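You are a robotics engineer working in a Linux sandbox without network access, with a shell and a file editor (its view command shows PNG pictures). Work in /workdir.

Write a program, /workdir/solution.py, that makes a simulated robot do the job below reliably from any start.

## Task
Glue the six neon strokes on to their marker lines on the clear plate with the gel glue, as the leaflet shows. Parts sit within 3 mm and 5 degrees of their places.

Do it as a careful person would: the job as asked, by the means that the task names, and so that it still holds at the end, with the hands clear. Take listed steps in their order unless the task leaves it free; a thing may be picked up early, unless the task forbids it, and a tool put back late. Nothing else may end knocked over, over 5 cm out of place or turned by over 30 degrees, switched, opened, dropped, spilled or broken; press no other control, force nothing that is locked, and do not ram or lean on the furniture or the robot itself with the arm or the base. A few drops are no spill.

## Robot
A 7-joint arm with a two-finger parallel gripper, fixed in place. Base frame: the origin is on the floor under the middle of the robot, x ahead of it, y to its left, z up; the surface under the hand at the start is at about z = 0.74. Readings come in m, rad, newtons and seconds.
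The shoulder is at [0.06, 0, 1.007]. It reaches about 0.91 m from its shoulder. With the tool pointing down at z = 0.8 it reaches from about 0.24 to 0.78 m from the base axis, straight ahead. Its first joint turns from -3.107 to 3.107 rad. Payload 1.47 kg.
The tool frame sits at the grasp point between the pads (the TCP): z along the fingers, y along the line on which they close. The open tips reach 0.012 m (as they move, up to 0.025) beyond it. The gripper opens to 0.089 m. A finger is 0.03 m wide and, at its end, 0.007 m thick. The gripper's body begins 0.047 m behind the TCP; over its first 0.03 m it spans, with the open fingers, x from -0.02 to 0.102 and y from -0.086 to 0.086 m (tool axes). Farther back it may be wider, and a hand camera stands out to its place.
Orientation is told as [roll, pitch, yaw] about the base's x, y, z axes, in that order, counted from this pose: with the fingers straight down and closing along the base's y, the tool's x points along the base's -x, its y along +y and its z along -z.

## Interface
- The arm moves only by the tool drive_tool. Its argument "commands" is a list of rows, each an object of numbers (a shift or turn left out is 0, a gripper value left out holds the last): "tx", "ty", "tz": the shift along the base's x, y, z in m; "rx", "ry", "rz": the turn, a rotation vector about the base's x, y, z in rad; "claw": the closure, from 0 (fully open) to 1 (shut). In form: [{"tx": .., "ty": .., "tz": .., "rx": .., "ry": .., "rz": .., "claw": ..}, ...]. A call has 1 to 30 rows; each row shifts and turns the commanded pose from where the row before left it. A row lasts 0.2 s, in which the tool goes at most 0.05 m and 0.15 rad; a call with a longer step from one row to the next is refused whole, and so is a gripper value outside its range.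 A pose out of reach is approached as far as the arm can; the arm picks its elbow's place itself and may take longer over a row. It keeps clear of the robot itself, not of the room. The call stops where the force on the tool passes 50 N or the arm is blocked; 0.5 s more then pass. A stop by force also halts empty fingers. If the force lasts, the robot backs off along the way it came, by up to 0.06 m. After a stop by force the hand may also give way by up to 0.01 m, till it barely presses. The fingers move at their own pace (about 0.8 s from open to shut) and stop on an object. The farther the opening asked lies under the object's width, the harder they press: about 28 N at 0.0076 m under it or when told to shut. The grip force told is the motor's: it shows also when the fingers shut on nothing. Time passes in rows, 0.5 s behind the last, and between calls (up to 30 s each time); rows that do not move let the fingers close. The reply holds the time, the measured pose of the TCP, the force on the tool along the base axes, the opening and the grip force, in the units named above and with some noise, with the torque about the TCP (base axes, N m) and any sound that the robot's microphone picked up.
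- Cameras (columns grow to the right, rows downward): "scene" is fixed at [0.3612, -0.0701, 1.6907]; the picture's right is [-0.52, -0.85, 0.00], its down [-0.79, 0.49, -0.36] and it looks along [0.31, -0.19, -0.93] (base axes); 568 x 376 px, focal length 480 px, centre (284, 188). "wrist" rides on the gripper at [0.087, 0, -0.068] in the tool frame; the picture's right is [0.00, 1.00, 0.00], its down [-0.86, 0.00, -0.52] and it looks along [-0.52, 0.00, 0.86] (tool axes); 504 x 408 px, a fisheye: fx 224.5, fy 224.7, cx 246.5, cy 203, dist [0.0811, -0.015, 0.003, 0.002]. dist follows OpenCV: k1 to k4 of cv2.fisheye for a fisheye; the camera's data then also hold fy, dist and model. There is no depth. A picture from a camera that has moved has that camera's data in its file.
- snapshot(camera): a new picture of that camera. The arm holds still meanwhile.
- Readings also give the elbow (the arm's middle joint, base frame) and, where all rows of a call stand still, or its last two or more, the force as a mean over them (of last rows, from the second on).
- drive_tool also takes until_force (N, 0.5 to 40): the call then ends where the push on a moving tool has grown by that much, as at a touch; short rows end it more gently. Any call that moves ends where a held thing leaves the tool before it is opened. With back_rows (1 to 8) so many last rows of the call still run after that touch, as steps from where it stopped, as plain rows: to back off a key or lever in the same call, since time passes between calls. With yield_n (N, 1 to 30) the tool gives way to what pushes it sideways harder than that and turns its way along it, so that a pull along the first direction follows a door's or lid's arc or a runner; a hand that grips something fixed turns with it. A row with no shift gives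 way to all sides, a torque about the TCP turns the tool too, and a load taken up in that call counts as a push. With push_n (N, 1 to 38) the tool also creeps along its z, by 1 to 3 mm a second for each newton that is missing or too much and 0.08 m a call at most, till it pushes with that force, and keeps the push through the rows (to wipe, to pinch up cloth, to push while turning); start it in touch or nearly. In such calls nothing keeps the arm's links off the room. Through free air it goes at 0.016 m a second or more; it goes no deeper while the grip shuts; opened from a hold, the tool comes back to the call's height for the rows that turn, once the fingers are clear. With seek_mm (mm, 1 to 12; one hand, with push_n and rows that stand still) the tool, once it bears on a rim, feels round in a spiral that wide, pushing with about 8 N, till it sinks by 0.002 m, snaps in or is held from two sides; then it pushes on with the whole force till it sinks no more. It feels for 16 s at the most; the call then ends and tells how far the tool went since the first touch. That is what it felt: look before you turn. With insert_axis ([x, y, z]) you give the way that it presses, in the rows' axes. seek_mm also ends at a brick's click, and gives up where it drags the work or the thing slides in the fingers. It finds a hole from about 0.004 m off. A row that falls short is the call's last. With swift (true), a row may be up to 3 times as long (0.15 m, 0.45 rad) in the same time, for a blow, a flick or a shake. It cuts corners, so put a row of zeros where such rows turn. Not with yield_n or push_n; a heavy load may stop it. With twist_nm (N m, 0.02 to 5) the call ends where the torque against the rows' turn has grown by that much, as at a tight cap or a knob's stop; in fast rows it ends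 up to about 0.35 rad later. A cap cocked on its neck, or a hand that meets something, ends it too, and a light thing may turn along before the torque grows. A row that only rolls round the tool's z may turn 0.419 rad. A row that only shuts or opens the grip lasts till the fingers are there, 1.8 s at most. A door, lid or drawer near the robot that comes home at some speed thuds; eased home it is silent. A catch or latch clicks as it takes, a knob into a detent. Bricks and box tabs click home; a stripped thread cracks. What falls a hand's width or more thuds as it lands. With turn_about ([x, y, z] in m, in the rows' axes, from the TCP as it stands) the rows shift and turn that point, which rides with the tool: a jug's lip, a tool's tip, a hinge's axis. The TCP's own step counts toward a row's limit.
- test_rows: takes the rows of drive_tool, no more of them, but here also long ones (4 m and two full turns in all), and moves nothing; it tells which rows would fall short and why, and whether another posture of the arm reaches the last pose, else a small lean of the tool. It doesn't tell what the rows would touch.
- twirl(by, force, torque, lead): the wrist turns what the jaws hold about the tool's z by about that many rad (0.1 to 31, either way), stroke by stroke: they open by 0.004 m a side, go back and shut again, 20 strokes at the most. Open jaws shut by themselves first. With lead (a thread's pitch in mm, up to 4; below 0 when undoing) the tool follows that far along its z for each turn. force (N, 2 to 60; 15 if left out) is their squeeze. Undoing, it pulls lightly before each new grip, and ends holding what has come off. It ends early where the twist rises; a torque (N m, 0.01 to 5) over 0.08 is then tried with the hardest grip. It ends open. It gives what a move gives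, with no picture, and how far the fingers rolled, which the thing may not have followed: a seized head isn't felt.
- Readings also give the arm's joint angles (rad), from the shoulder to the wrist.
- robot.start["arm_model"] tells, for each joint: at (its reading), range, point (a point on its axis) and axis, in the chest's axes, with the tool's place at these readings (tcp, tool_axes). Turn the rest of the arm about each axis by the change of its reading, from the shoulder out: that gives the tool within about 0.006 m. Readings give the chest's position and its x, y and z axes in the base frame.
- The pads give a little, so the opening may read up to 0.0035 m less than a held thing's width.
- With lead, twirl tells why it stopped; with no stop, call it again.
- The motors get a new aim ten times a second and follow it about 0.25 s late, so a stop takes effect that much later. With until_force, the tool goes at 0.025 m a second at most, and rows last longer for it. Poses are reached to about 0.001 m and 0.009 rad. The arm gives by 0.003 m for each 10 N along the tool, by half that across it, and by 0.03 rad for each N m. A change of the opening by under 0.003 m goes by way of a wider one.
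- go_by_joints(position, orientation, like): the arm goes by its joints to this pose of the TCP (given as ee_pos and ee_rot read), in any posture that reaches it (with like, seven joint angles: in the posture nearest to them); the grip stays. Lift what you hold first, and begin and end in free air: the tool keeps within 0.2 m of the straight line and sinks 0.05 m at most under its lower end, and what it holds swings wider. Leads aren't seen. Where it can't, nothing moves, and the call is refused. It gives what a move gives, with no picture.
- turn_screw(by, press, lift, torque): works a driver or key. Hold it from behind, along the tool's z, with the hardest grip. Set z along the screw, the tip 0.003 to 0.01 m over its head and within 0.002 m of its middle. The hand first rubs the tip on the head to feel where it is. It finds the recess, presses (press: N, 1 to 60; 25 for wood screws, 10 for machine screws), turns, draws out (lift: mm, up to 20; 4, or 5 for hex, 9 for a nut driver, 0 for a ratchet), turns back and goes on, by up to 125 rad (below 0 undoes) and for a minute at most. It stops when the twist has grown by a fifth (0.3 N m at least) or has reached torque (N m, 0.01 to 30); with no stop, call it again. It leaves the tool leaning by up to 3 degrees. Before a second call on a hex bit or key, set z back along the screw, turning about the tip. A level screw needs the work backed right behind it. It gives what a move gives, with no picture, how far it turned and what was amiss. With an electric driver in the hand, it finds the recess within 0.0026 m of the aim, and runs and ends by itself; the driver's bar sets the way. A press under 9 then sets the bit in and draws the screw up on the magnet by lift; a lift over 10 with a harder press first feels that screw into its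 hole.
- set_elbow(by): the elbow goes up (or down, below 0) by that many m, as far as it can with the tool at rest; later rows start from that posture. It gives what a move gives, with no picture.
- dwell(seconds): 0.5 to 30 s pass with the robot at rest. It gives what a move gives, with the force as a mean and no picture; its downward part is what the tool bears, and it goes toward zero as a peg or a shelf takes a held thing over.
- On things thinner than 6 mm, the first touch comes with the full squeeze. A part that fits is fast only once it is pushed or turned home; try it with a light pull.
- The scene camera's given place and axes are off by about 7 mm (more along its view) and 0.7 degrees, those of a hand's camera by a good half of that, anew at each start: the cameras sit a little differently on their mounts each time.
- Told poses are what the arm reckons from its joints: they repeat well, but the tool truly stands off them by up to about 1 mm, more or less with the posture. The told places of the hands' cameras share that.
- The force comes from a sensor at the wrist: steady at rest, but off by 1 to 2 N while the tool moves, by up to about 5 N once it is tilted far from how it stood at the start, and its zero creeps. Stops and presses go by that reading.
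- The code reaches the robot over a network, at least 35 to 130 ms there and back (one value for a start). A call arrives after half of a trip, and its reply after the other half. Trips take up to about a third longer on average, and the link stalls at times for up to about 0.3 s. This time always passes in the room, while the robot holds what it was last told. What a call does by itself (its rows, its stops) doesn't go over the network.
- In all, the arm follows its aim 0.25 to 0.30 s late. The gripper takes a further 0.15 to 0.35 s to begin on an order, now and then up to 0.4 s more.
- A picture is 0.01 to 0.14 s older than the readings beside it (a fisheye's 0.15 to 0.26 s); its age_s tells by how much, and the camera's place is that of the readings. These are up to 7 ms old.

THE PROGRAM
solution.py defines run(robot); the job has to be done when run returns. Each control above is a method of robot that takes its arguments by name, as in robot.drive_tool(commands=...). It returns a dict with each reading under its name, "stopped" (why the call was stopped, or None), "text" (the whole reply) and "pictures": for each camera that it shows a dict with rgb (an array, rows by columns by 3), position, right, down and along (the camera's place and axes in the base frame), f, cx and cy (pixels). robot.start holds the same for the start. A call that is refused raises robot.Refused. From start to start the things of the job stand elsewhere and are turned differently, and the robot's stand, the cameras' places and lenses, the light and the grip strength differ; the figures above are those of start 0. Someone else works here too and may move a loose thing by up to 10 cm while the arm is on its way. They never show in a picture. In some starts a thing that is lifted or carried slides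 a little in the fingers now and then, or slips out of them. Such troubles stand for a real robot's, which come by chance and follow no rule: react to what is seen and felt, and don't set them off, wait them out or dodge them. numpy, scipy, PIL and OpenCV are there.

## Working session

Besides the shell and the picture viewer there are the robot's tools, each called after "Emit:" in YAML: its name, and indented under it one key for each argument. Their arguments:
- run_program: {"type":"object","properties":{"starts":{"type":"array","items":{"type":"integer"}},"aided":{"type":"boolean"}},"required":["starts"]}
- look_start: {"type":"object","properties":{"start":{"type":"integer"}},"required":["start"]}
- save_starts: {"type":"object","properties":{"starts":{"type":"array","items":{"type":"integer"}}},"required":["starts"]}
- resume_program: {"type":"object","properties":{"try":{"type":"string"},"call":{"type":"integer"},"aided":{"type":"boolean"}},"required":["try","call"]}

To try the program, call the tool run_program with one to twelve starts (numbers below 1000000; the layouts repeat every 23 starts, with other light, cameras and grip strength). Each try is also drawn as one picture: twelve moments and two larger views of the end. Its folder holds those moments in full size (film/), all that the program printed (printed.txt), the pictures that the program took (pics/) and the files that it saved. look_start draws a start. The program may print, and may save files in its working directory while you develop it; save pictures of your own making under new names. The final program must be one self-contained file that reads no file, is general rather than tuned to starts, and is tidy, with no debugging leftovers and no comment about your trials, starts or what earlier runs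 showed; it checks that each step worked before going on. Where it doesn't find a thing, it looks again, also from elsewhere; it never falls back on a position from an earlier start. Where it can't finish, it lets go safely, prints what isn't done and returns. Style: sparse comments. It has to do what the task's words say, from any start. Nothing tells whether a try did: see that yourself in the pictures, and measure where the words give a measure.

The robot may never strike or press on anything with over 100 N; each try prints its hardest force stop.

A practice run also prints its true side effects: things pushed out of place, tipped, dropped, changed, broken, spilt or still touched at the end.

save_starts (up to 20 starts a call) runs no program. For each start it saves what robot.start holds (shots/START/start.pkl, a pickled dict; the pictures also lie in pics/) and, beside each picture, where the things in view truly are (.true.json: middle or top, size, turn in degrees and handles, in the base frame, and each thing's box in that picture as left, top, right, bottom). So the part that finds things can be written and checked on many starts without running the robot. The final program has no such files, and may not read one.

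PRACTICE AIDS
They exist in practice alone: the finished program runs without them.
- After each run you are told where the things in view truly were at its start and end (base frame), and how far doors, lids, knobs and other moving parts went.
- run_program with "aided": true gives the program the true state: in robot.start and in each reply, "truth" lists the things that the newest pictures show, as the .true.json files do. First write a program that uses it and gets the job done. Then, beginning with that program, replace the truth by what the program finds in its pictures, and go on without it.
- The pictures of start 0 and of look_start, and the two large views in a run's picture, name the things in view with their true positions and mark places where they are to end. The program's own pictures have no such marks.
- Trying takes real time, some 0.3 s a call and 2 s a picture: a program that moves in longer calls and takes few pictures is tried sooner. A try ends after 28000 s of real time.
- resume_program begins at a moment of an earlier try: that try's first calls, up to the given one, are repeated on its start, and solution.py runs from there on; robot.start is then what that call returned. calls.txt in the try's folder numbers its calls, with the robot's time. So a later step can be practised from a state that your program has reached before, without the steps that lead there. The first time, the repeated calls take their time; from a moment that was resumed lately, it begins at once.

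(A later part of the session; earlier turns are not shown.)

```bash
cd /workdir; wc -l src/*.py; cat dev/build.sh; cat src/10_head.py src/20_view.py
```

```text
  303 src/10_head.py
  221 src/20_view.py
  166 src/30_strokes.py
  188 src/35_things.py
  191 src/50_arm.py
  330 src/60_room.py
  637 src/70_job.py
 2036 total
#!/bin/bash
# build.sh [final | extra.py ...]
cd /workdir
python3 - "$@" <<'P'
import sys,glob
final=sys.argv[1:]==['final']
files=sorted(glob.glob('src/*.py'))+([] if final else ['dev/dbg.py']+sys.argv[1:])
text='\n\n\n'.join(open(f).read().strip('\n') for f in files)+'\n'
if final: text=''.join(l for l in text.splitlines(True) if not l.rstrip().endswith('# dbg'))
open('solution.py','w').write(text)
P
python3 -c "exec(open('/workdir/solution.py').read())"
"""Glue the six neon strokes of the cocktail sign on to their marker lines."""
from copy import copy
from functools import cached_property, lru_cache
from itertools import islice, product

import cv2
import numpy as np
from scipy.ndimage import map_coordinates
from scipy.optimize import least_squares
from scipy.spatial import cKDTree
from scipy.spatial.transform import Rotation

MM = 0.001
UP = np.array([0.0, 0.0, 1.0])
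TABLE_Z = 0.74
PLATE_RISE = 7 * MM
SHOULDER = np.array([0.06, 0.0, 1.007])
MAX_OPENING = 0.0888


class Trouble(Exception):
    """A step did not work."""


class Stuck(Trouble):
    """Something has fallen into the wet glue and set there."""


# ---------------------------------------------------------------- geometry

def pose(position=(0, 0, 0), rotation=None):
    T = np.eye(4)
    T[:3, 3] = position
    if rotation is not None:
        T[:3, :3] = rotation
    return T


def turn(axis, angle):
    return Rotation.from_euler(axis, angle).as_matrix()


def flat_pose(x, y, z, yaw):
    return pose((x, y, z), turn("z", yaw))


def nudge(v):
    return pose(v[:3], Rotation.from_rotvec(v[3:6]).as_matrix())


def inverse(T):
    return pose(-T[:3, :3].T @ T[:3, 3], T[:3, :3].T)


def apply(T, points):
    return np.asarray(points) @ T[:3, :3].T + T[:3, 3]


def shifted(T, by):
    return pose(T[:3, 3] + by, T[:3, :3])


def tilt_of(T):
    return np.arccos(np.clip(T[2, 2], -1, 1))


def yaw_of(T):
    return np.arctan2(T[1, 0], T[0, 0])


def wrap(angle):
    return (angle + np.pi) % (2 * np.pi) - np.pi


def norm(v):
    return np.linalg.norm(v, axis=-1)


def at_height(xy, z):
    xy = np.asarray(xy, float)
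    return np.concatenate([xy, np.broadcast_to(z, xy.shape[:-1])[..., None]], axis=-1)


DOWN = np.diag([-1.0, 1.0, -1.0])


def hand(position, yaw, lean=0.0):
    """Tool pose; the camera looks along yaw, and lean swings the fingertips that way."""
    return pose(position, turn("z", yaw) @ turn("y", -lean) @ DOWN)


def bearing(position):
    return np.arctan2(position[1] - SHOULDER[1], position[0] - SHOULDER[0])


def outward(position):
    a = bearing(position)
    return np.array([np.cos(a), np.sin(a), 0.0])


# ---------------------------------------------------------------- the sign

def arc(centre, radius, angles):
    return np.asarray(centre) + radius * np.c_[np.cos(angles), np.sin(angles)]


def bent(a, b, c, radius):
    a, b, c = (np.array(p, float) for p in (a, b, c))
    u, v = (a - b) / norm(a - b), (c - b) / norm(c - b)
    half = np.arccos(u @ v) / 2
    centre = b + (u + v) / norm(u + v) * radius / np.sin(half)
    first, last = (np.arctan2(*(b + w * radius / np.tan(half) - centre)[::-1]) for w in (u, v))
    return np.vstack([a, arc(centre, radius, first + wrap(last - first) * np.linspace(0, 1, 6)), c])


HALF_WIDTH, HEIGHT = 4 * MM, 16 * MM
LEVELS = np.array([0, 3, 6, 9, 12, 13.2, 14.3, 15.2, 15.8]) * MM
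SEEN_HIGHER, SEEN_SHORTER = 0.8 * MM, 0.5 * MM  # edges are lost in shadow and blur


def half_width(z):
    return np.sqrt(np.maximum(HALF_WIDTH ** 2 - np.maximum(z - HEIGHT + HALF_WIDTH, 0) ** 2, 0))


class Stroke:
    """A wall with a round top. Its frame is the plate's, moved to the middle of its foot.

    dots are shares of its length. A hold is a place on the wall (mm from the start, or from the end
    if below 0) or, across the curl, a direction and a shift."""
    half, height, tip_rise = HALF_WIDTH, HEIGHT, 4 * MM

    def __init__(self, name, colour, line_mm, dots, holds):
        self.name, self.colour, self.thing = name, colour, self
        line = np.array(line_mm, float) * MM
        self.runs = np.r_[0, np.cumsum(norm(np.diff(line, axis=0)))]
        self.length = self.runs[-1]
        self.straight = len(line) == 2
        self.line = line
        middle = self.along(np.linspace(0, self.length, 50))[0].mean(0)
        self.line = line - middle
        self.home = pose(at_height(middle, 0))
        self.homes = [self.home, self.home @ flat_pose(0, 0, 0, np.pi)] if self.straight else [self.home]
        self.dots = np.array(dots) * self.length
        self.holds = [self._wall_hold(h * MM) if np.isscalar(h) else self._span_hold(*h) for h in holds]
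        self.spine = self.along(np.linspace(0, self.length, int(self.length / (2 * MM)) + 1))[0]
        self.core = at_height(self.spine[1:-1], self.height / 2)
        self.hull = self.skin([0.0], 5 * MM)

    def _wall_hold(self, s):
        p, t = self.along(s % self.length)
        return flat_pose(*p, 0, np.arctan2(t[1], t[0])), 2 * self.half

    def _span_hold(self, degrees, shift_mm):
        centre = at_height(CURL_CENTRE * MM, 0) - self.home[:3, 3]
        place = pose(centre, turn("z", np.radians(degrees + 90))) @ pose((shift_mm * MM, 0, 0))
        return place, 2 * (CURL_RADIUS * MM + HALF_WIDTH)

    def along(self, s):
        def point(q):
            return np.stack([np.interp(q, self.runs, self.line[:, k]) for k in (0, 1)], axis=-1)

        tangent = point(s + 1.5 * MM) - point(s - 1.5 * MM)
        return point(s), tangent / norm(tangent)[..., None]

    def offsets(self, xy):
        """How far points lie aside of the line, and beyond its ends."""
        legs = np.diff(self.line, axis=0) / np.diff(self.runs)[:, None]
        starts = self.line[:-1]
        ahead = xy @ legs.T - (starts * legs).sum(1)
        normals = legs[:, ::-1] * [1, -1]
        aside = xy @ normals.T - (starts * normals).sum(1)
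        gaps = np.hypot(aside, ahead - np.clip(ahead, 0, np.diff(self.runs)))
        leg = gaps.argmin(-1)[..., None]
        gap, aside, run = (np.take_along_axis(a, leg, -1)[..., 0] for a in (gaps, aside, ahead + self.runs[:-1]))
        beyond = np.maximum(-run, run - self.length)
        return np.where(beyond > 0, np.abs(aside), gap), beyond

    def gaps(self, origin, rays):
        """How far these rays pass by; below 0 where they meet the stroke."""
        sink = np.maximum(-rays[:, 2:], 0.05)
        runs = (origin[2] - SEEN_HIGHER - LEVELS) / sink
        aside, beyond = self.offsets(origin[:2] + rays[:, None, :2] * runs[..., None])
        return np.maximum(aside - half_width(LEVELS), beyond + SEEN_SHORTER).min(1)

    def on_cut_end(self, origin, rays):
        """Which of these rays meet one of the cut ends, where the colour is broken by the wires."""
        hit = np.zeros(len(rays), bool)
        for p, t, side in zip(*self.along(np.array([0, self.length])), (-1, 1)):
            end = inverse(flat_pose(*p, 0, np.arctan2(*(side * t)[::-1])))
            o, d = apply(end, origin), rays @ end[:3, :3].T
            q = o + d * (o[0] / np.maximum(-d[:, :1], 1e-6))
            hit |= (o[0] > 0) & (np.abs(q[:, 1]) < self.half + 2 * MM) & (np.abs(q[:, 2] - 4 * MM) < 8 * MM)
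        return hit

    def could_cover(self, points):
        return 0.6 < np.sqrt(points.var(0).sum() / self.spine.var(0).sum()) < 1.9

    def rough_yaw(self, points):
        return min(np.radians(np.arange(0, 360, 8)),
                   key=lambda a: (cKDTree(self.spine).query(points @ turn("z", a)[:2, :2])[0] ** 2).sum())

    def skin(self, levels, step=1.5 * MM):
        p, t = self.along(np.linspace(0, self.length, int(self.length / step) + 1))
        n = t[:, ::-1] * [1, -1]
        return np.vstack([at_height(p + side * half_width(z) * n, z) for z in levels for side in (-1, 1)])


CURL_CENTRE, CURL_RADIUS = np.array([-58.0, 52.0]), 21
STROKES = [
    Stroke("blue vee", "blue", bent((-58, 25), (0, -33), (58, 25), 12), (0.12, 0.5, 0.88), (50, -50, 40, -40, 22, -22)),
    Stroke("long blue stroke", "blue", [(-62, 40), (62, 40)], (0.2, 0.5, 0.8), (62, 45, -45, 25, -25)),
    Stroke("short green stroke", "green", [(0, -38), (0, -72)], (0.27, 0.73), (17,)),
    Stroke("long green stroke", "green", [(-36, -83), (36, -83)], (0.2, 0.8), (36, 13, -13, 8, -8)),
    Stroke("orange curl", "orange", arc(CURL_CENTRE, CURL_RADIUS, np.radians(np.linspace(-5, 205, 15))),
           (0.25, 0.75), ((10, 0), (12, 5), (14, 7))),
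    Stroke("pink hook", "pink", bent((12, 50), (28, 78), (66, 84), 15), (0.3, 0.8), (-15, -11, 10, 13, 16)),
]


class Bottle:
    """The glue bottle's yellow body between two heights. Its frame is at the nozzle's tip."""
    name, colour = "glue bottle", "yellow"
    RADIUS, TOP, ROUNDING = 12.7 * MM, 97 * MM, 4 * MM

    def __init__(self, low, high):
        self.low, self.high = low, high
        self.core = at_height(np.zeros((12, 2)), np.linspace(low + 6 * MM, self.TOP - 6 * MM, 12))
        self.hull = np.vstack([(0, 0, 0), at_height(arc((0, 0), self.RADIUS, np.arange(6)), low)])

    def gaps(self, origin, rays):
        nearest = -(rays[:, :2] @ origin[:2]) / np.maximum(norm(rays[:, :2]) ** 2, 0.01)
        p = origin + rays[:, None] * (nearest[:, None] + np.linspace(-0.04, 0.04, 81))[..., None]
        q = np.stack([norm(p[..., :2]) - self.RADIUS, p[..., 2] - self.high], axis=-1) + self.ROUNDING
        rounded = norm(np.maximum(q, 0)) + np.minimum(q.max(-1), 0) - self.ROUNDING
        return np.maximum(rounded, self.low - p[..., 2]).min(1)

    def could_cover(self, points):
        return 10 * MM < np.sqrt(points.var(0).sum()) < 80 * MM

    def rough_yaw(self, points):
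        return 0.0


BOTTLE, BOTTLE_IN_HOLDER = Bottle(31.8 * MM, 95 * MM), Bottle(46 * MM, Bottle.TOP)
HOLDER_FLOOR, HOLDER_DEPTH = 12 * MM, 48 * MM


class Fallen(Stroke):
    """Something straight that lies on its side: a stroke with its round edge to +y, the bottle with its nozzle to +x.

    upright is the thing's own frame in this one."""

    def __init__(self, thing):
        angles = np.radians(np.arange(0, 181, 15))
        if thing is BOTTLE:
            length, self.half, self.height = thing.TOP - thing.low, thing.RADIUS, 2 * thing.RADIUS
            self.left = self.half * np.sin(angles)
            self.right = -self.left
            self.upright = pose((thing.TOP - length / 2, 0, self.half), turn("y", -np.pi / 2) @ turn("z", np.pi))
        else:
            length, self.half, self.height, self.tip_rise = thing.length, HEIGHT / 2, 2 * HALF_WIDTH, 1.5 * MM
            self.left, self.right = self.half - HALF_WIDTH * (1 - np.sin(angles)), -self.half
            self.upright = pose((0, -self.half, HALF_WIDTH), turn("x", -np.pi / 2)) @ inverse(thing.holds[0][0])
        self.levels = self.height * (1 - np.cos(angles)) / 2
        super().__init__(thing.name, thing.colour, [(0, 0), (length / MM, 0)], (),
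                         length / MM * np.array([0.5, 0.35, 0.65, 0.22, 0.78, 0.05, 0.95]))
        self.thing = thing

    def gaps(self, origin, rays):
        runs = (origin[2] - self.levels) / np.maximum(-rays[:, 2:], 0.05)
        x, y = origin[0] + rays[:, :1] * runs, origin[1] + rays[:, 1:2] * runs
        return np.max([y - self.left, self.right - y, np.abs(x) - self.length / 2], axis=0).min(1)


class Tumbled(Stroke):
    """A stroke in any attitude. Its holds are at half its height, across its walls or from its foot to its top.

    Turned over by twin, it has nearly the same outline."""

    def __init__(self, thing):
        vars(self).update(vars(thing), hull=thing.skin([0.0, HEIGHT], 5 * MM))
        chord, middle = self.line[-1] - self.line[0], pose(HEIGHT / 2 * UP)
        between = flat_pose(*(self.line[0] + chord / 2), HEIGHT / 2, np.arctan2(chord[1], chord[0]))
        self.twin = between @ pose(rotation=turn("y", np.pi)) @ inverse(between)
        self.holds = [(place @ middle, width) for place, width in thing.holds[:4]] + [
            (self._wall_hold(share * self.length)[0] @ middle @ pose(rotation=turn("x", np.pi / 2)), HEIGHT)
            for share in (0.5, 0.2, 0.8)]

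    def gaps(self, origin, rays):
        def distance(runs):
            p = origin + rays[:, None] * runs[..., None]
            aside, beyond = self.offsets(p[..., :2])
            wall = np.hypot(aside, np.maximum(p[..., 2] - HEIGHT + HALF_WIDTH, 0)) - HALF_WIDTH
            return np.max([wall, beyond, -p[..., 2]], axis=0)

        reach = norm(self.hull).max() + 4 * MM
        runs = np.arange(-reach, reach, 4 * MM) - (rays @ origin)[:, None]
        nearest = np.take_along_axis(runs, distance(runs).argmin(1)[:, None], 1)
        return distance(nearest + np.linspace(-3.6, 3.6, 13) * MM).min(1)


FALLEN = {thing: Fallen(thing) for thing in [BOTTLE] + [s for s in STROKES if s.straight]}
TUMBLED = {stroke: Tumbled(stroke) for stroke in STROKES}
# ---------------------------------------------------------------- pictures

def told_place(picture):
    u, _, vt = np.linalg.svd(np.array([picture[k] for k in ("right", "down", "along")], float).T)
    return pose(picture["position"], u @ vt)


class View:
    """A picture with its camera. mount is the shared correction of that camera's told pose."""

    def __init__(self, picture, told, mount):
        self.rgb = np.asarray(picture["rgb"])
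        self.told, self.mount = told, mount
        self.focal = np.array([picture["f"], picture.get("fy", picture["f"])], float)
        self.centre = np.array([picture["cx"], picture["cy"]], float)
        self.fisheye = np.array(picture["dist"], float) if picture.get("model") == "fisheye" else None
        self.size = np.array(self.rgb.shape[1::-1])

    @property
    def camera(self):
        return self.told @ nudge(self.mount)

    @cached_property
    def table_light(self):
        return np.percentile(self.rgb[::4, ::4].max(2), 75)

    @cached_property
    def shade(self):
        return cv2.GaussianBlur(self.rgb.astype(np.float32), (0, 0), 0.6).max(2) / self.table_light

    @cached_property
    def chroma(self):
        """Red against green and blue against both, where 0 is the table's tint."""
        log = np.log(cv2.GaussianBlur(self.rgb.astype(np.float32), (0, 0), 0.6) + 6)
        chroma = log @ np.array([[1, -0.5], [-1, -0.5], [0, 1]], np.float32)
        return chroma - np.median(chroma[self.shade > 0.4][::7], axis=0)

    @cached_property
    def plain(self):
        """1 where the picture is as bright and colourless as the table."""
        return ((self.shade > 0.55) & (norm(self.chroma) < 0.3)).astype(np.float32)

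    def _stretch(self, angle):
        return 1 + angle ** 2 * np.polyval(self.fisheye[::-1], angle ** 2)

    def project(self, points):
        q = apply(inverse(self.camera), points)
        if self.fisheye is None:
            return q[..., :2] / np.maximum(q[..., 2:], 1e-3) * self.focal + self.centre
        r = norm(q[..., :2]) + 1e-12
        angle = np.minimum(np.arctan2(r, q[..., 2]), 1.6)
        return q[..., :2] * (angle * self._stretch(angle) / r)[..., None] * self.focal + self.centre

    def local_rays(self, pixels):
        m = (np.asarray(pixels, float) - self.centre) / self.focal
        r = norm(m) + 1e-12
        angle = np.arctan(r)
        if self.fisheye is not None:
            for _ in range(10):
                angle = r / self._stretch(angle)
        return at_height(m * (np.sin(angle) / r)[..., None], np.cos(angle))

    def rays(self, pixels):
        return self.local_rays(pixels) @ self.camera[:3, :3].T

    def on_level(self, pixels, z):
        origin, d = self.camera[:3, 3], self.rays(pixels)
        return origin + d * ((z - origin[2]) / np.minimum(d[..., 2:], -0.02))

    def sample(self, image, pixels):
        return map_coordinates(image, [pixels[..., 1], pixels[..., 0]], order=1, mode="nearest")

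    def warp(self, image, points):
        pixels = self.project(points).astype(np.float32)
        return cv2.remap(image, pixels[..., 0], pixels[..., 1], cv2.INTER_LINEAR)


# ---------------------------------------------------------------- the plate

AREA_LOW, AREA_HIGH = np.array([0.15, -0.8]), np.array([1.1, 0.8])


def area_grid(step, z):
    x, y = (np.arange(AREA_LOW[k], AREA_HIGH[k], step) for k in (0, 1))
    return at_height(np.stack(np.meshgrid(x, y, indexing="ij"), axis=-1), z)


def spot_plate(view):
    """Match the marker drawing in a picture seen from above; gives (score, x, y, yaw)."""
    step, half = 2 * MM, 62
    grid = area_grid(step, TABLE_Z + PLATE_RISE)
    top = view.warp(view.rgb[..., 1].astype(np.float32), grid) + 4
    ground = cv2.morphologyEx(top, cv2.MORPH_CLOSE, np.ones((7, 7)))
    dark = cv2.GaussianBlur(np.clip(1 - top / ground - 0.1, 0, 0.5), (0, 0), 1.6)
    dark += np.random.default_rng(0).normal(0, 0.01, dark.shape).astype(np.float32)

    def match(yaw, image, corner):
        template = np.zeros((2 * half + 1,) * 2, np.float32)
        for s in STROKES:
            p = apply(flat_pose(0, 0, 0, yaw) @ s.home, at_height(s.line, 0))[:, 1::-1] / step + half
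            cv2.polylines(template, [np.int32(p * 16)], False, 1.0, 2, shift=4)
        scores = cv2.matchTemplate(image, cv2.GaussianBlur(template, (0, 0), 1.6), cv2.TM_CCOEFF_NORMED)
        return scores.max(), corner + np.unravel_index(scores.argmax(), scores.shape), yaw

    _, cell, yaw = max((match(a, dark, np.zeros(2, int)) for a in np.radians(np.arange(0, 360, 6))),
                       key=lambda m: m[0])
    corner = np.maximum(cell - 5, 0)
    patch = dark[corner[0]:cell[0] + 2 * half + 6, corner[1]:cell[1] + 2 * half + 6]
    score, cell, yaw = max((match(yaw + a, patch, corner) for a in np.radians(np.arange(-4, 5))),
                           key=lambda m: m[0])
    return (score, *(AREA_LOW + (cell + half) * step), yaw)


def line_probes(stroke):
    """Points on a marker line, the way to search from each, and which of them are its ends."""
    p, t = stroke.along(np.arange(4 * MM, stroke.length - 3 * MM, 4 * MM))
    ends, out = stroke.along(np.array([0, stroke.length]))
    return (np.vstack([p, ends]) + stroke.home[:2, 3],
            np.vstack([t[:, ::-1] * [1, -1], out * [[-1], [1]]]),
            np.arange(len(p) + 2) >= len(p))


def dark_line_offset(profile, is_end):
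    """Index of a dark line's middle, or of its end, in a profile with 0.25 mm steps."""
    if is_end:
        dark, light = np.median(profile[:12]), profile[-20:-8]
        level = (dark + np.median(light)) / 2
        k = np.argmax(profile > level)
        if dark > 0.55 * np.median(light) or light.min() < 0.8 * np.median(light) or k < 8:
            return None
        return k - (profile[k] - level) / (profile[k] - profile[k - 1])
    k = np.argmin(profile[10:-10]) + 10
    dim, bright = sorted((profile[:k].max(), profile[k:].max()))
    if profile[k] >= 0.55 * dim or dim < 0.7 * bright:
        return None
    level = (profile[k] + dim) / 2
    a, b = k - np.argmax(profile[k::-1] > level), k + np.argmax(profile[k:] > level)
    a = a + (profile[a] - level) / (profile[a] - profile[a + 1])
    b = b - (profile[b] - level) / (profile[b] - profile[b - 1])
    return (a + b) / 2 if 14 < b - a < 28 else None


def line_marks(view, plate, strokes):
    """Where the bare lines show in a picture: plate points, search ways and camera rays."""
    points, ways, is_end = (np.concatenate(a) for a in zip(*map(line_probes, strokes)))
    steps = np.arange(-32, 33) * 0.25 * MM
    pixels = view.project(apply(plate, at_height(points[:, None] + ways[:, None] * steps[:, None], 0)))
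    profiles = view.sample(view.rgb[..., 1].astype(float), pixels)
    sharp = norm(pixels[:, -1] - pixels[:, 0]) > 8
    inside = np.all((pixels > 0) & (pixels < view.size - 1), axis=(1, 2))
    found, seen = [], []
    for i in np.flatnonzero(sharp & inside):
        k = dark_line_offset(profiles[i], is_end[i])
        if k is not None:
            found.append(i)
            seen.append([np.interp(k, np.arange(len(steps)), pixels[i, :, c]) for c in (0, 1)])
    return points[found], ways[found], view.local_rays(np.reshape(seen, (-1, 2)))


def line_misfit(camera, plate, marks):
    points, ways, rays = marks
    T = inverse(plate) @ camera
    d = rays @ T[:3, :3].T
    hit = T[:2, 3] - d[:, :2] * T[2, 3] / d[:, 2:]
    return ((hit - points) * ways).sum(1) / MM


def slide_on_lines(view, plate, strokes):
    """The plate pose, shifted by up to 2 cm to where this picture shows its lines."""
    points, ways, is_end = (np.concatenate(a) for a in zip(*map(line_probes, strokes)))
    span = np.arange(-20, 21, 2) * MM
    shifts = np.stack(np.meshgrid(span, span), axis=-1).reshape(-1, 1, 2)
    left, middle, right = (
        np.log(view.sample(view.rgb[..., 1] + 8.0, view.project(apply(plate, at_height(
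            points[~is_end] + side * ways[~is_end] + shifts, 0))))) for side in (-6 * MM, 0, 6 * MM))
    score = np.clip(np.minimum(left, right) - middle, 0, 1).sum(1)
    return plate @ pose(at_height(shifts[score.argmax(), 0], 0))


def calibrate(views, plate, level_known):
    """Fit the plate's pose and the wrist camera's mount to the lines in several pictures."""
    mount, level = views[0].mount, plate[2, 3]
    for k in range(4):
        marks = [line_marks(v, plate if k else slide_on_lines(v, plate, STROKES), STROKES) for v in views]

        def unpack(x):
            return x[:6], plate @ flat_pose(*x[6:])

        def misfit(x):
            m, p = unpack(x)
            prior = np.r_[m / np.repeat([0.02, 0.04], 3), (p[2, 3] - level) / (0.02 * MM if level_known else 0.01)]
            return np.concatenate([line_misfit(v.told @ nudge(m), p, k) for v, k in zip(views, marks)] + [prior])

        fit = least_squares(misfit, np.r_[mount, np.zeros(4)], loss="soft_l1", f_scale=0.3, x_scale=MM)
        mount[:], plate = unpack(fit.x)
    good = int((np.abs(fit.fun) < 0.6).sum())
    if good < 40 * len(views) or good < 0.75 * len(fit.fun):
        raise Trouble("the marker lines do not show clearly")
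    return plate


def track_plate(view, plate, strokes, in_the_way):
    """The plate's pose, trimmed by the lines of these strokes, and how many marks bear it out."""
    spread = np.array([1.5 * MM, 1.5 * MM, 0.004])
    marks = line_marks(view, plate, strokes)
    for shape, T in in_the_way:
        camera = inverse(T) @ view.camera
        marks = [m[shape.gaps(camera[:3, 3], marks[2] @ camera[:3, :3].T) > 2 * MM] for m in marks]

    def place(x):
        return plate @ flat_pose(*(x * spread)[:2], 0, x[2] * spread[2])

    fit = least_squares(lambda x: np.r_[line_misfit(view.camera, place(x), marks), x / 2], np.zeros(3),
                        loss="soft_l1", f_scale=0.3)
    return place(fit.x), int((np.abs(fit.fun[:-3]) < 0.7).sum())


def dot_shows(view, plate, stroke, s):
    """Whether the line is covered by something pale at this place."""
    spots = stroke.along(s + np.arange(-3, 4) * MM)[0]
    return view.sample(view.shade, view.project(apply(plate @ stroke.home, at_height(spots, MM)))).max() > 0.55
```

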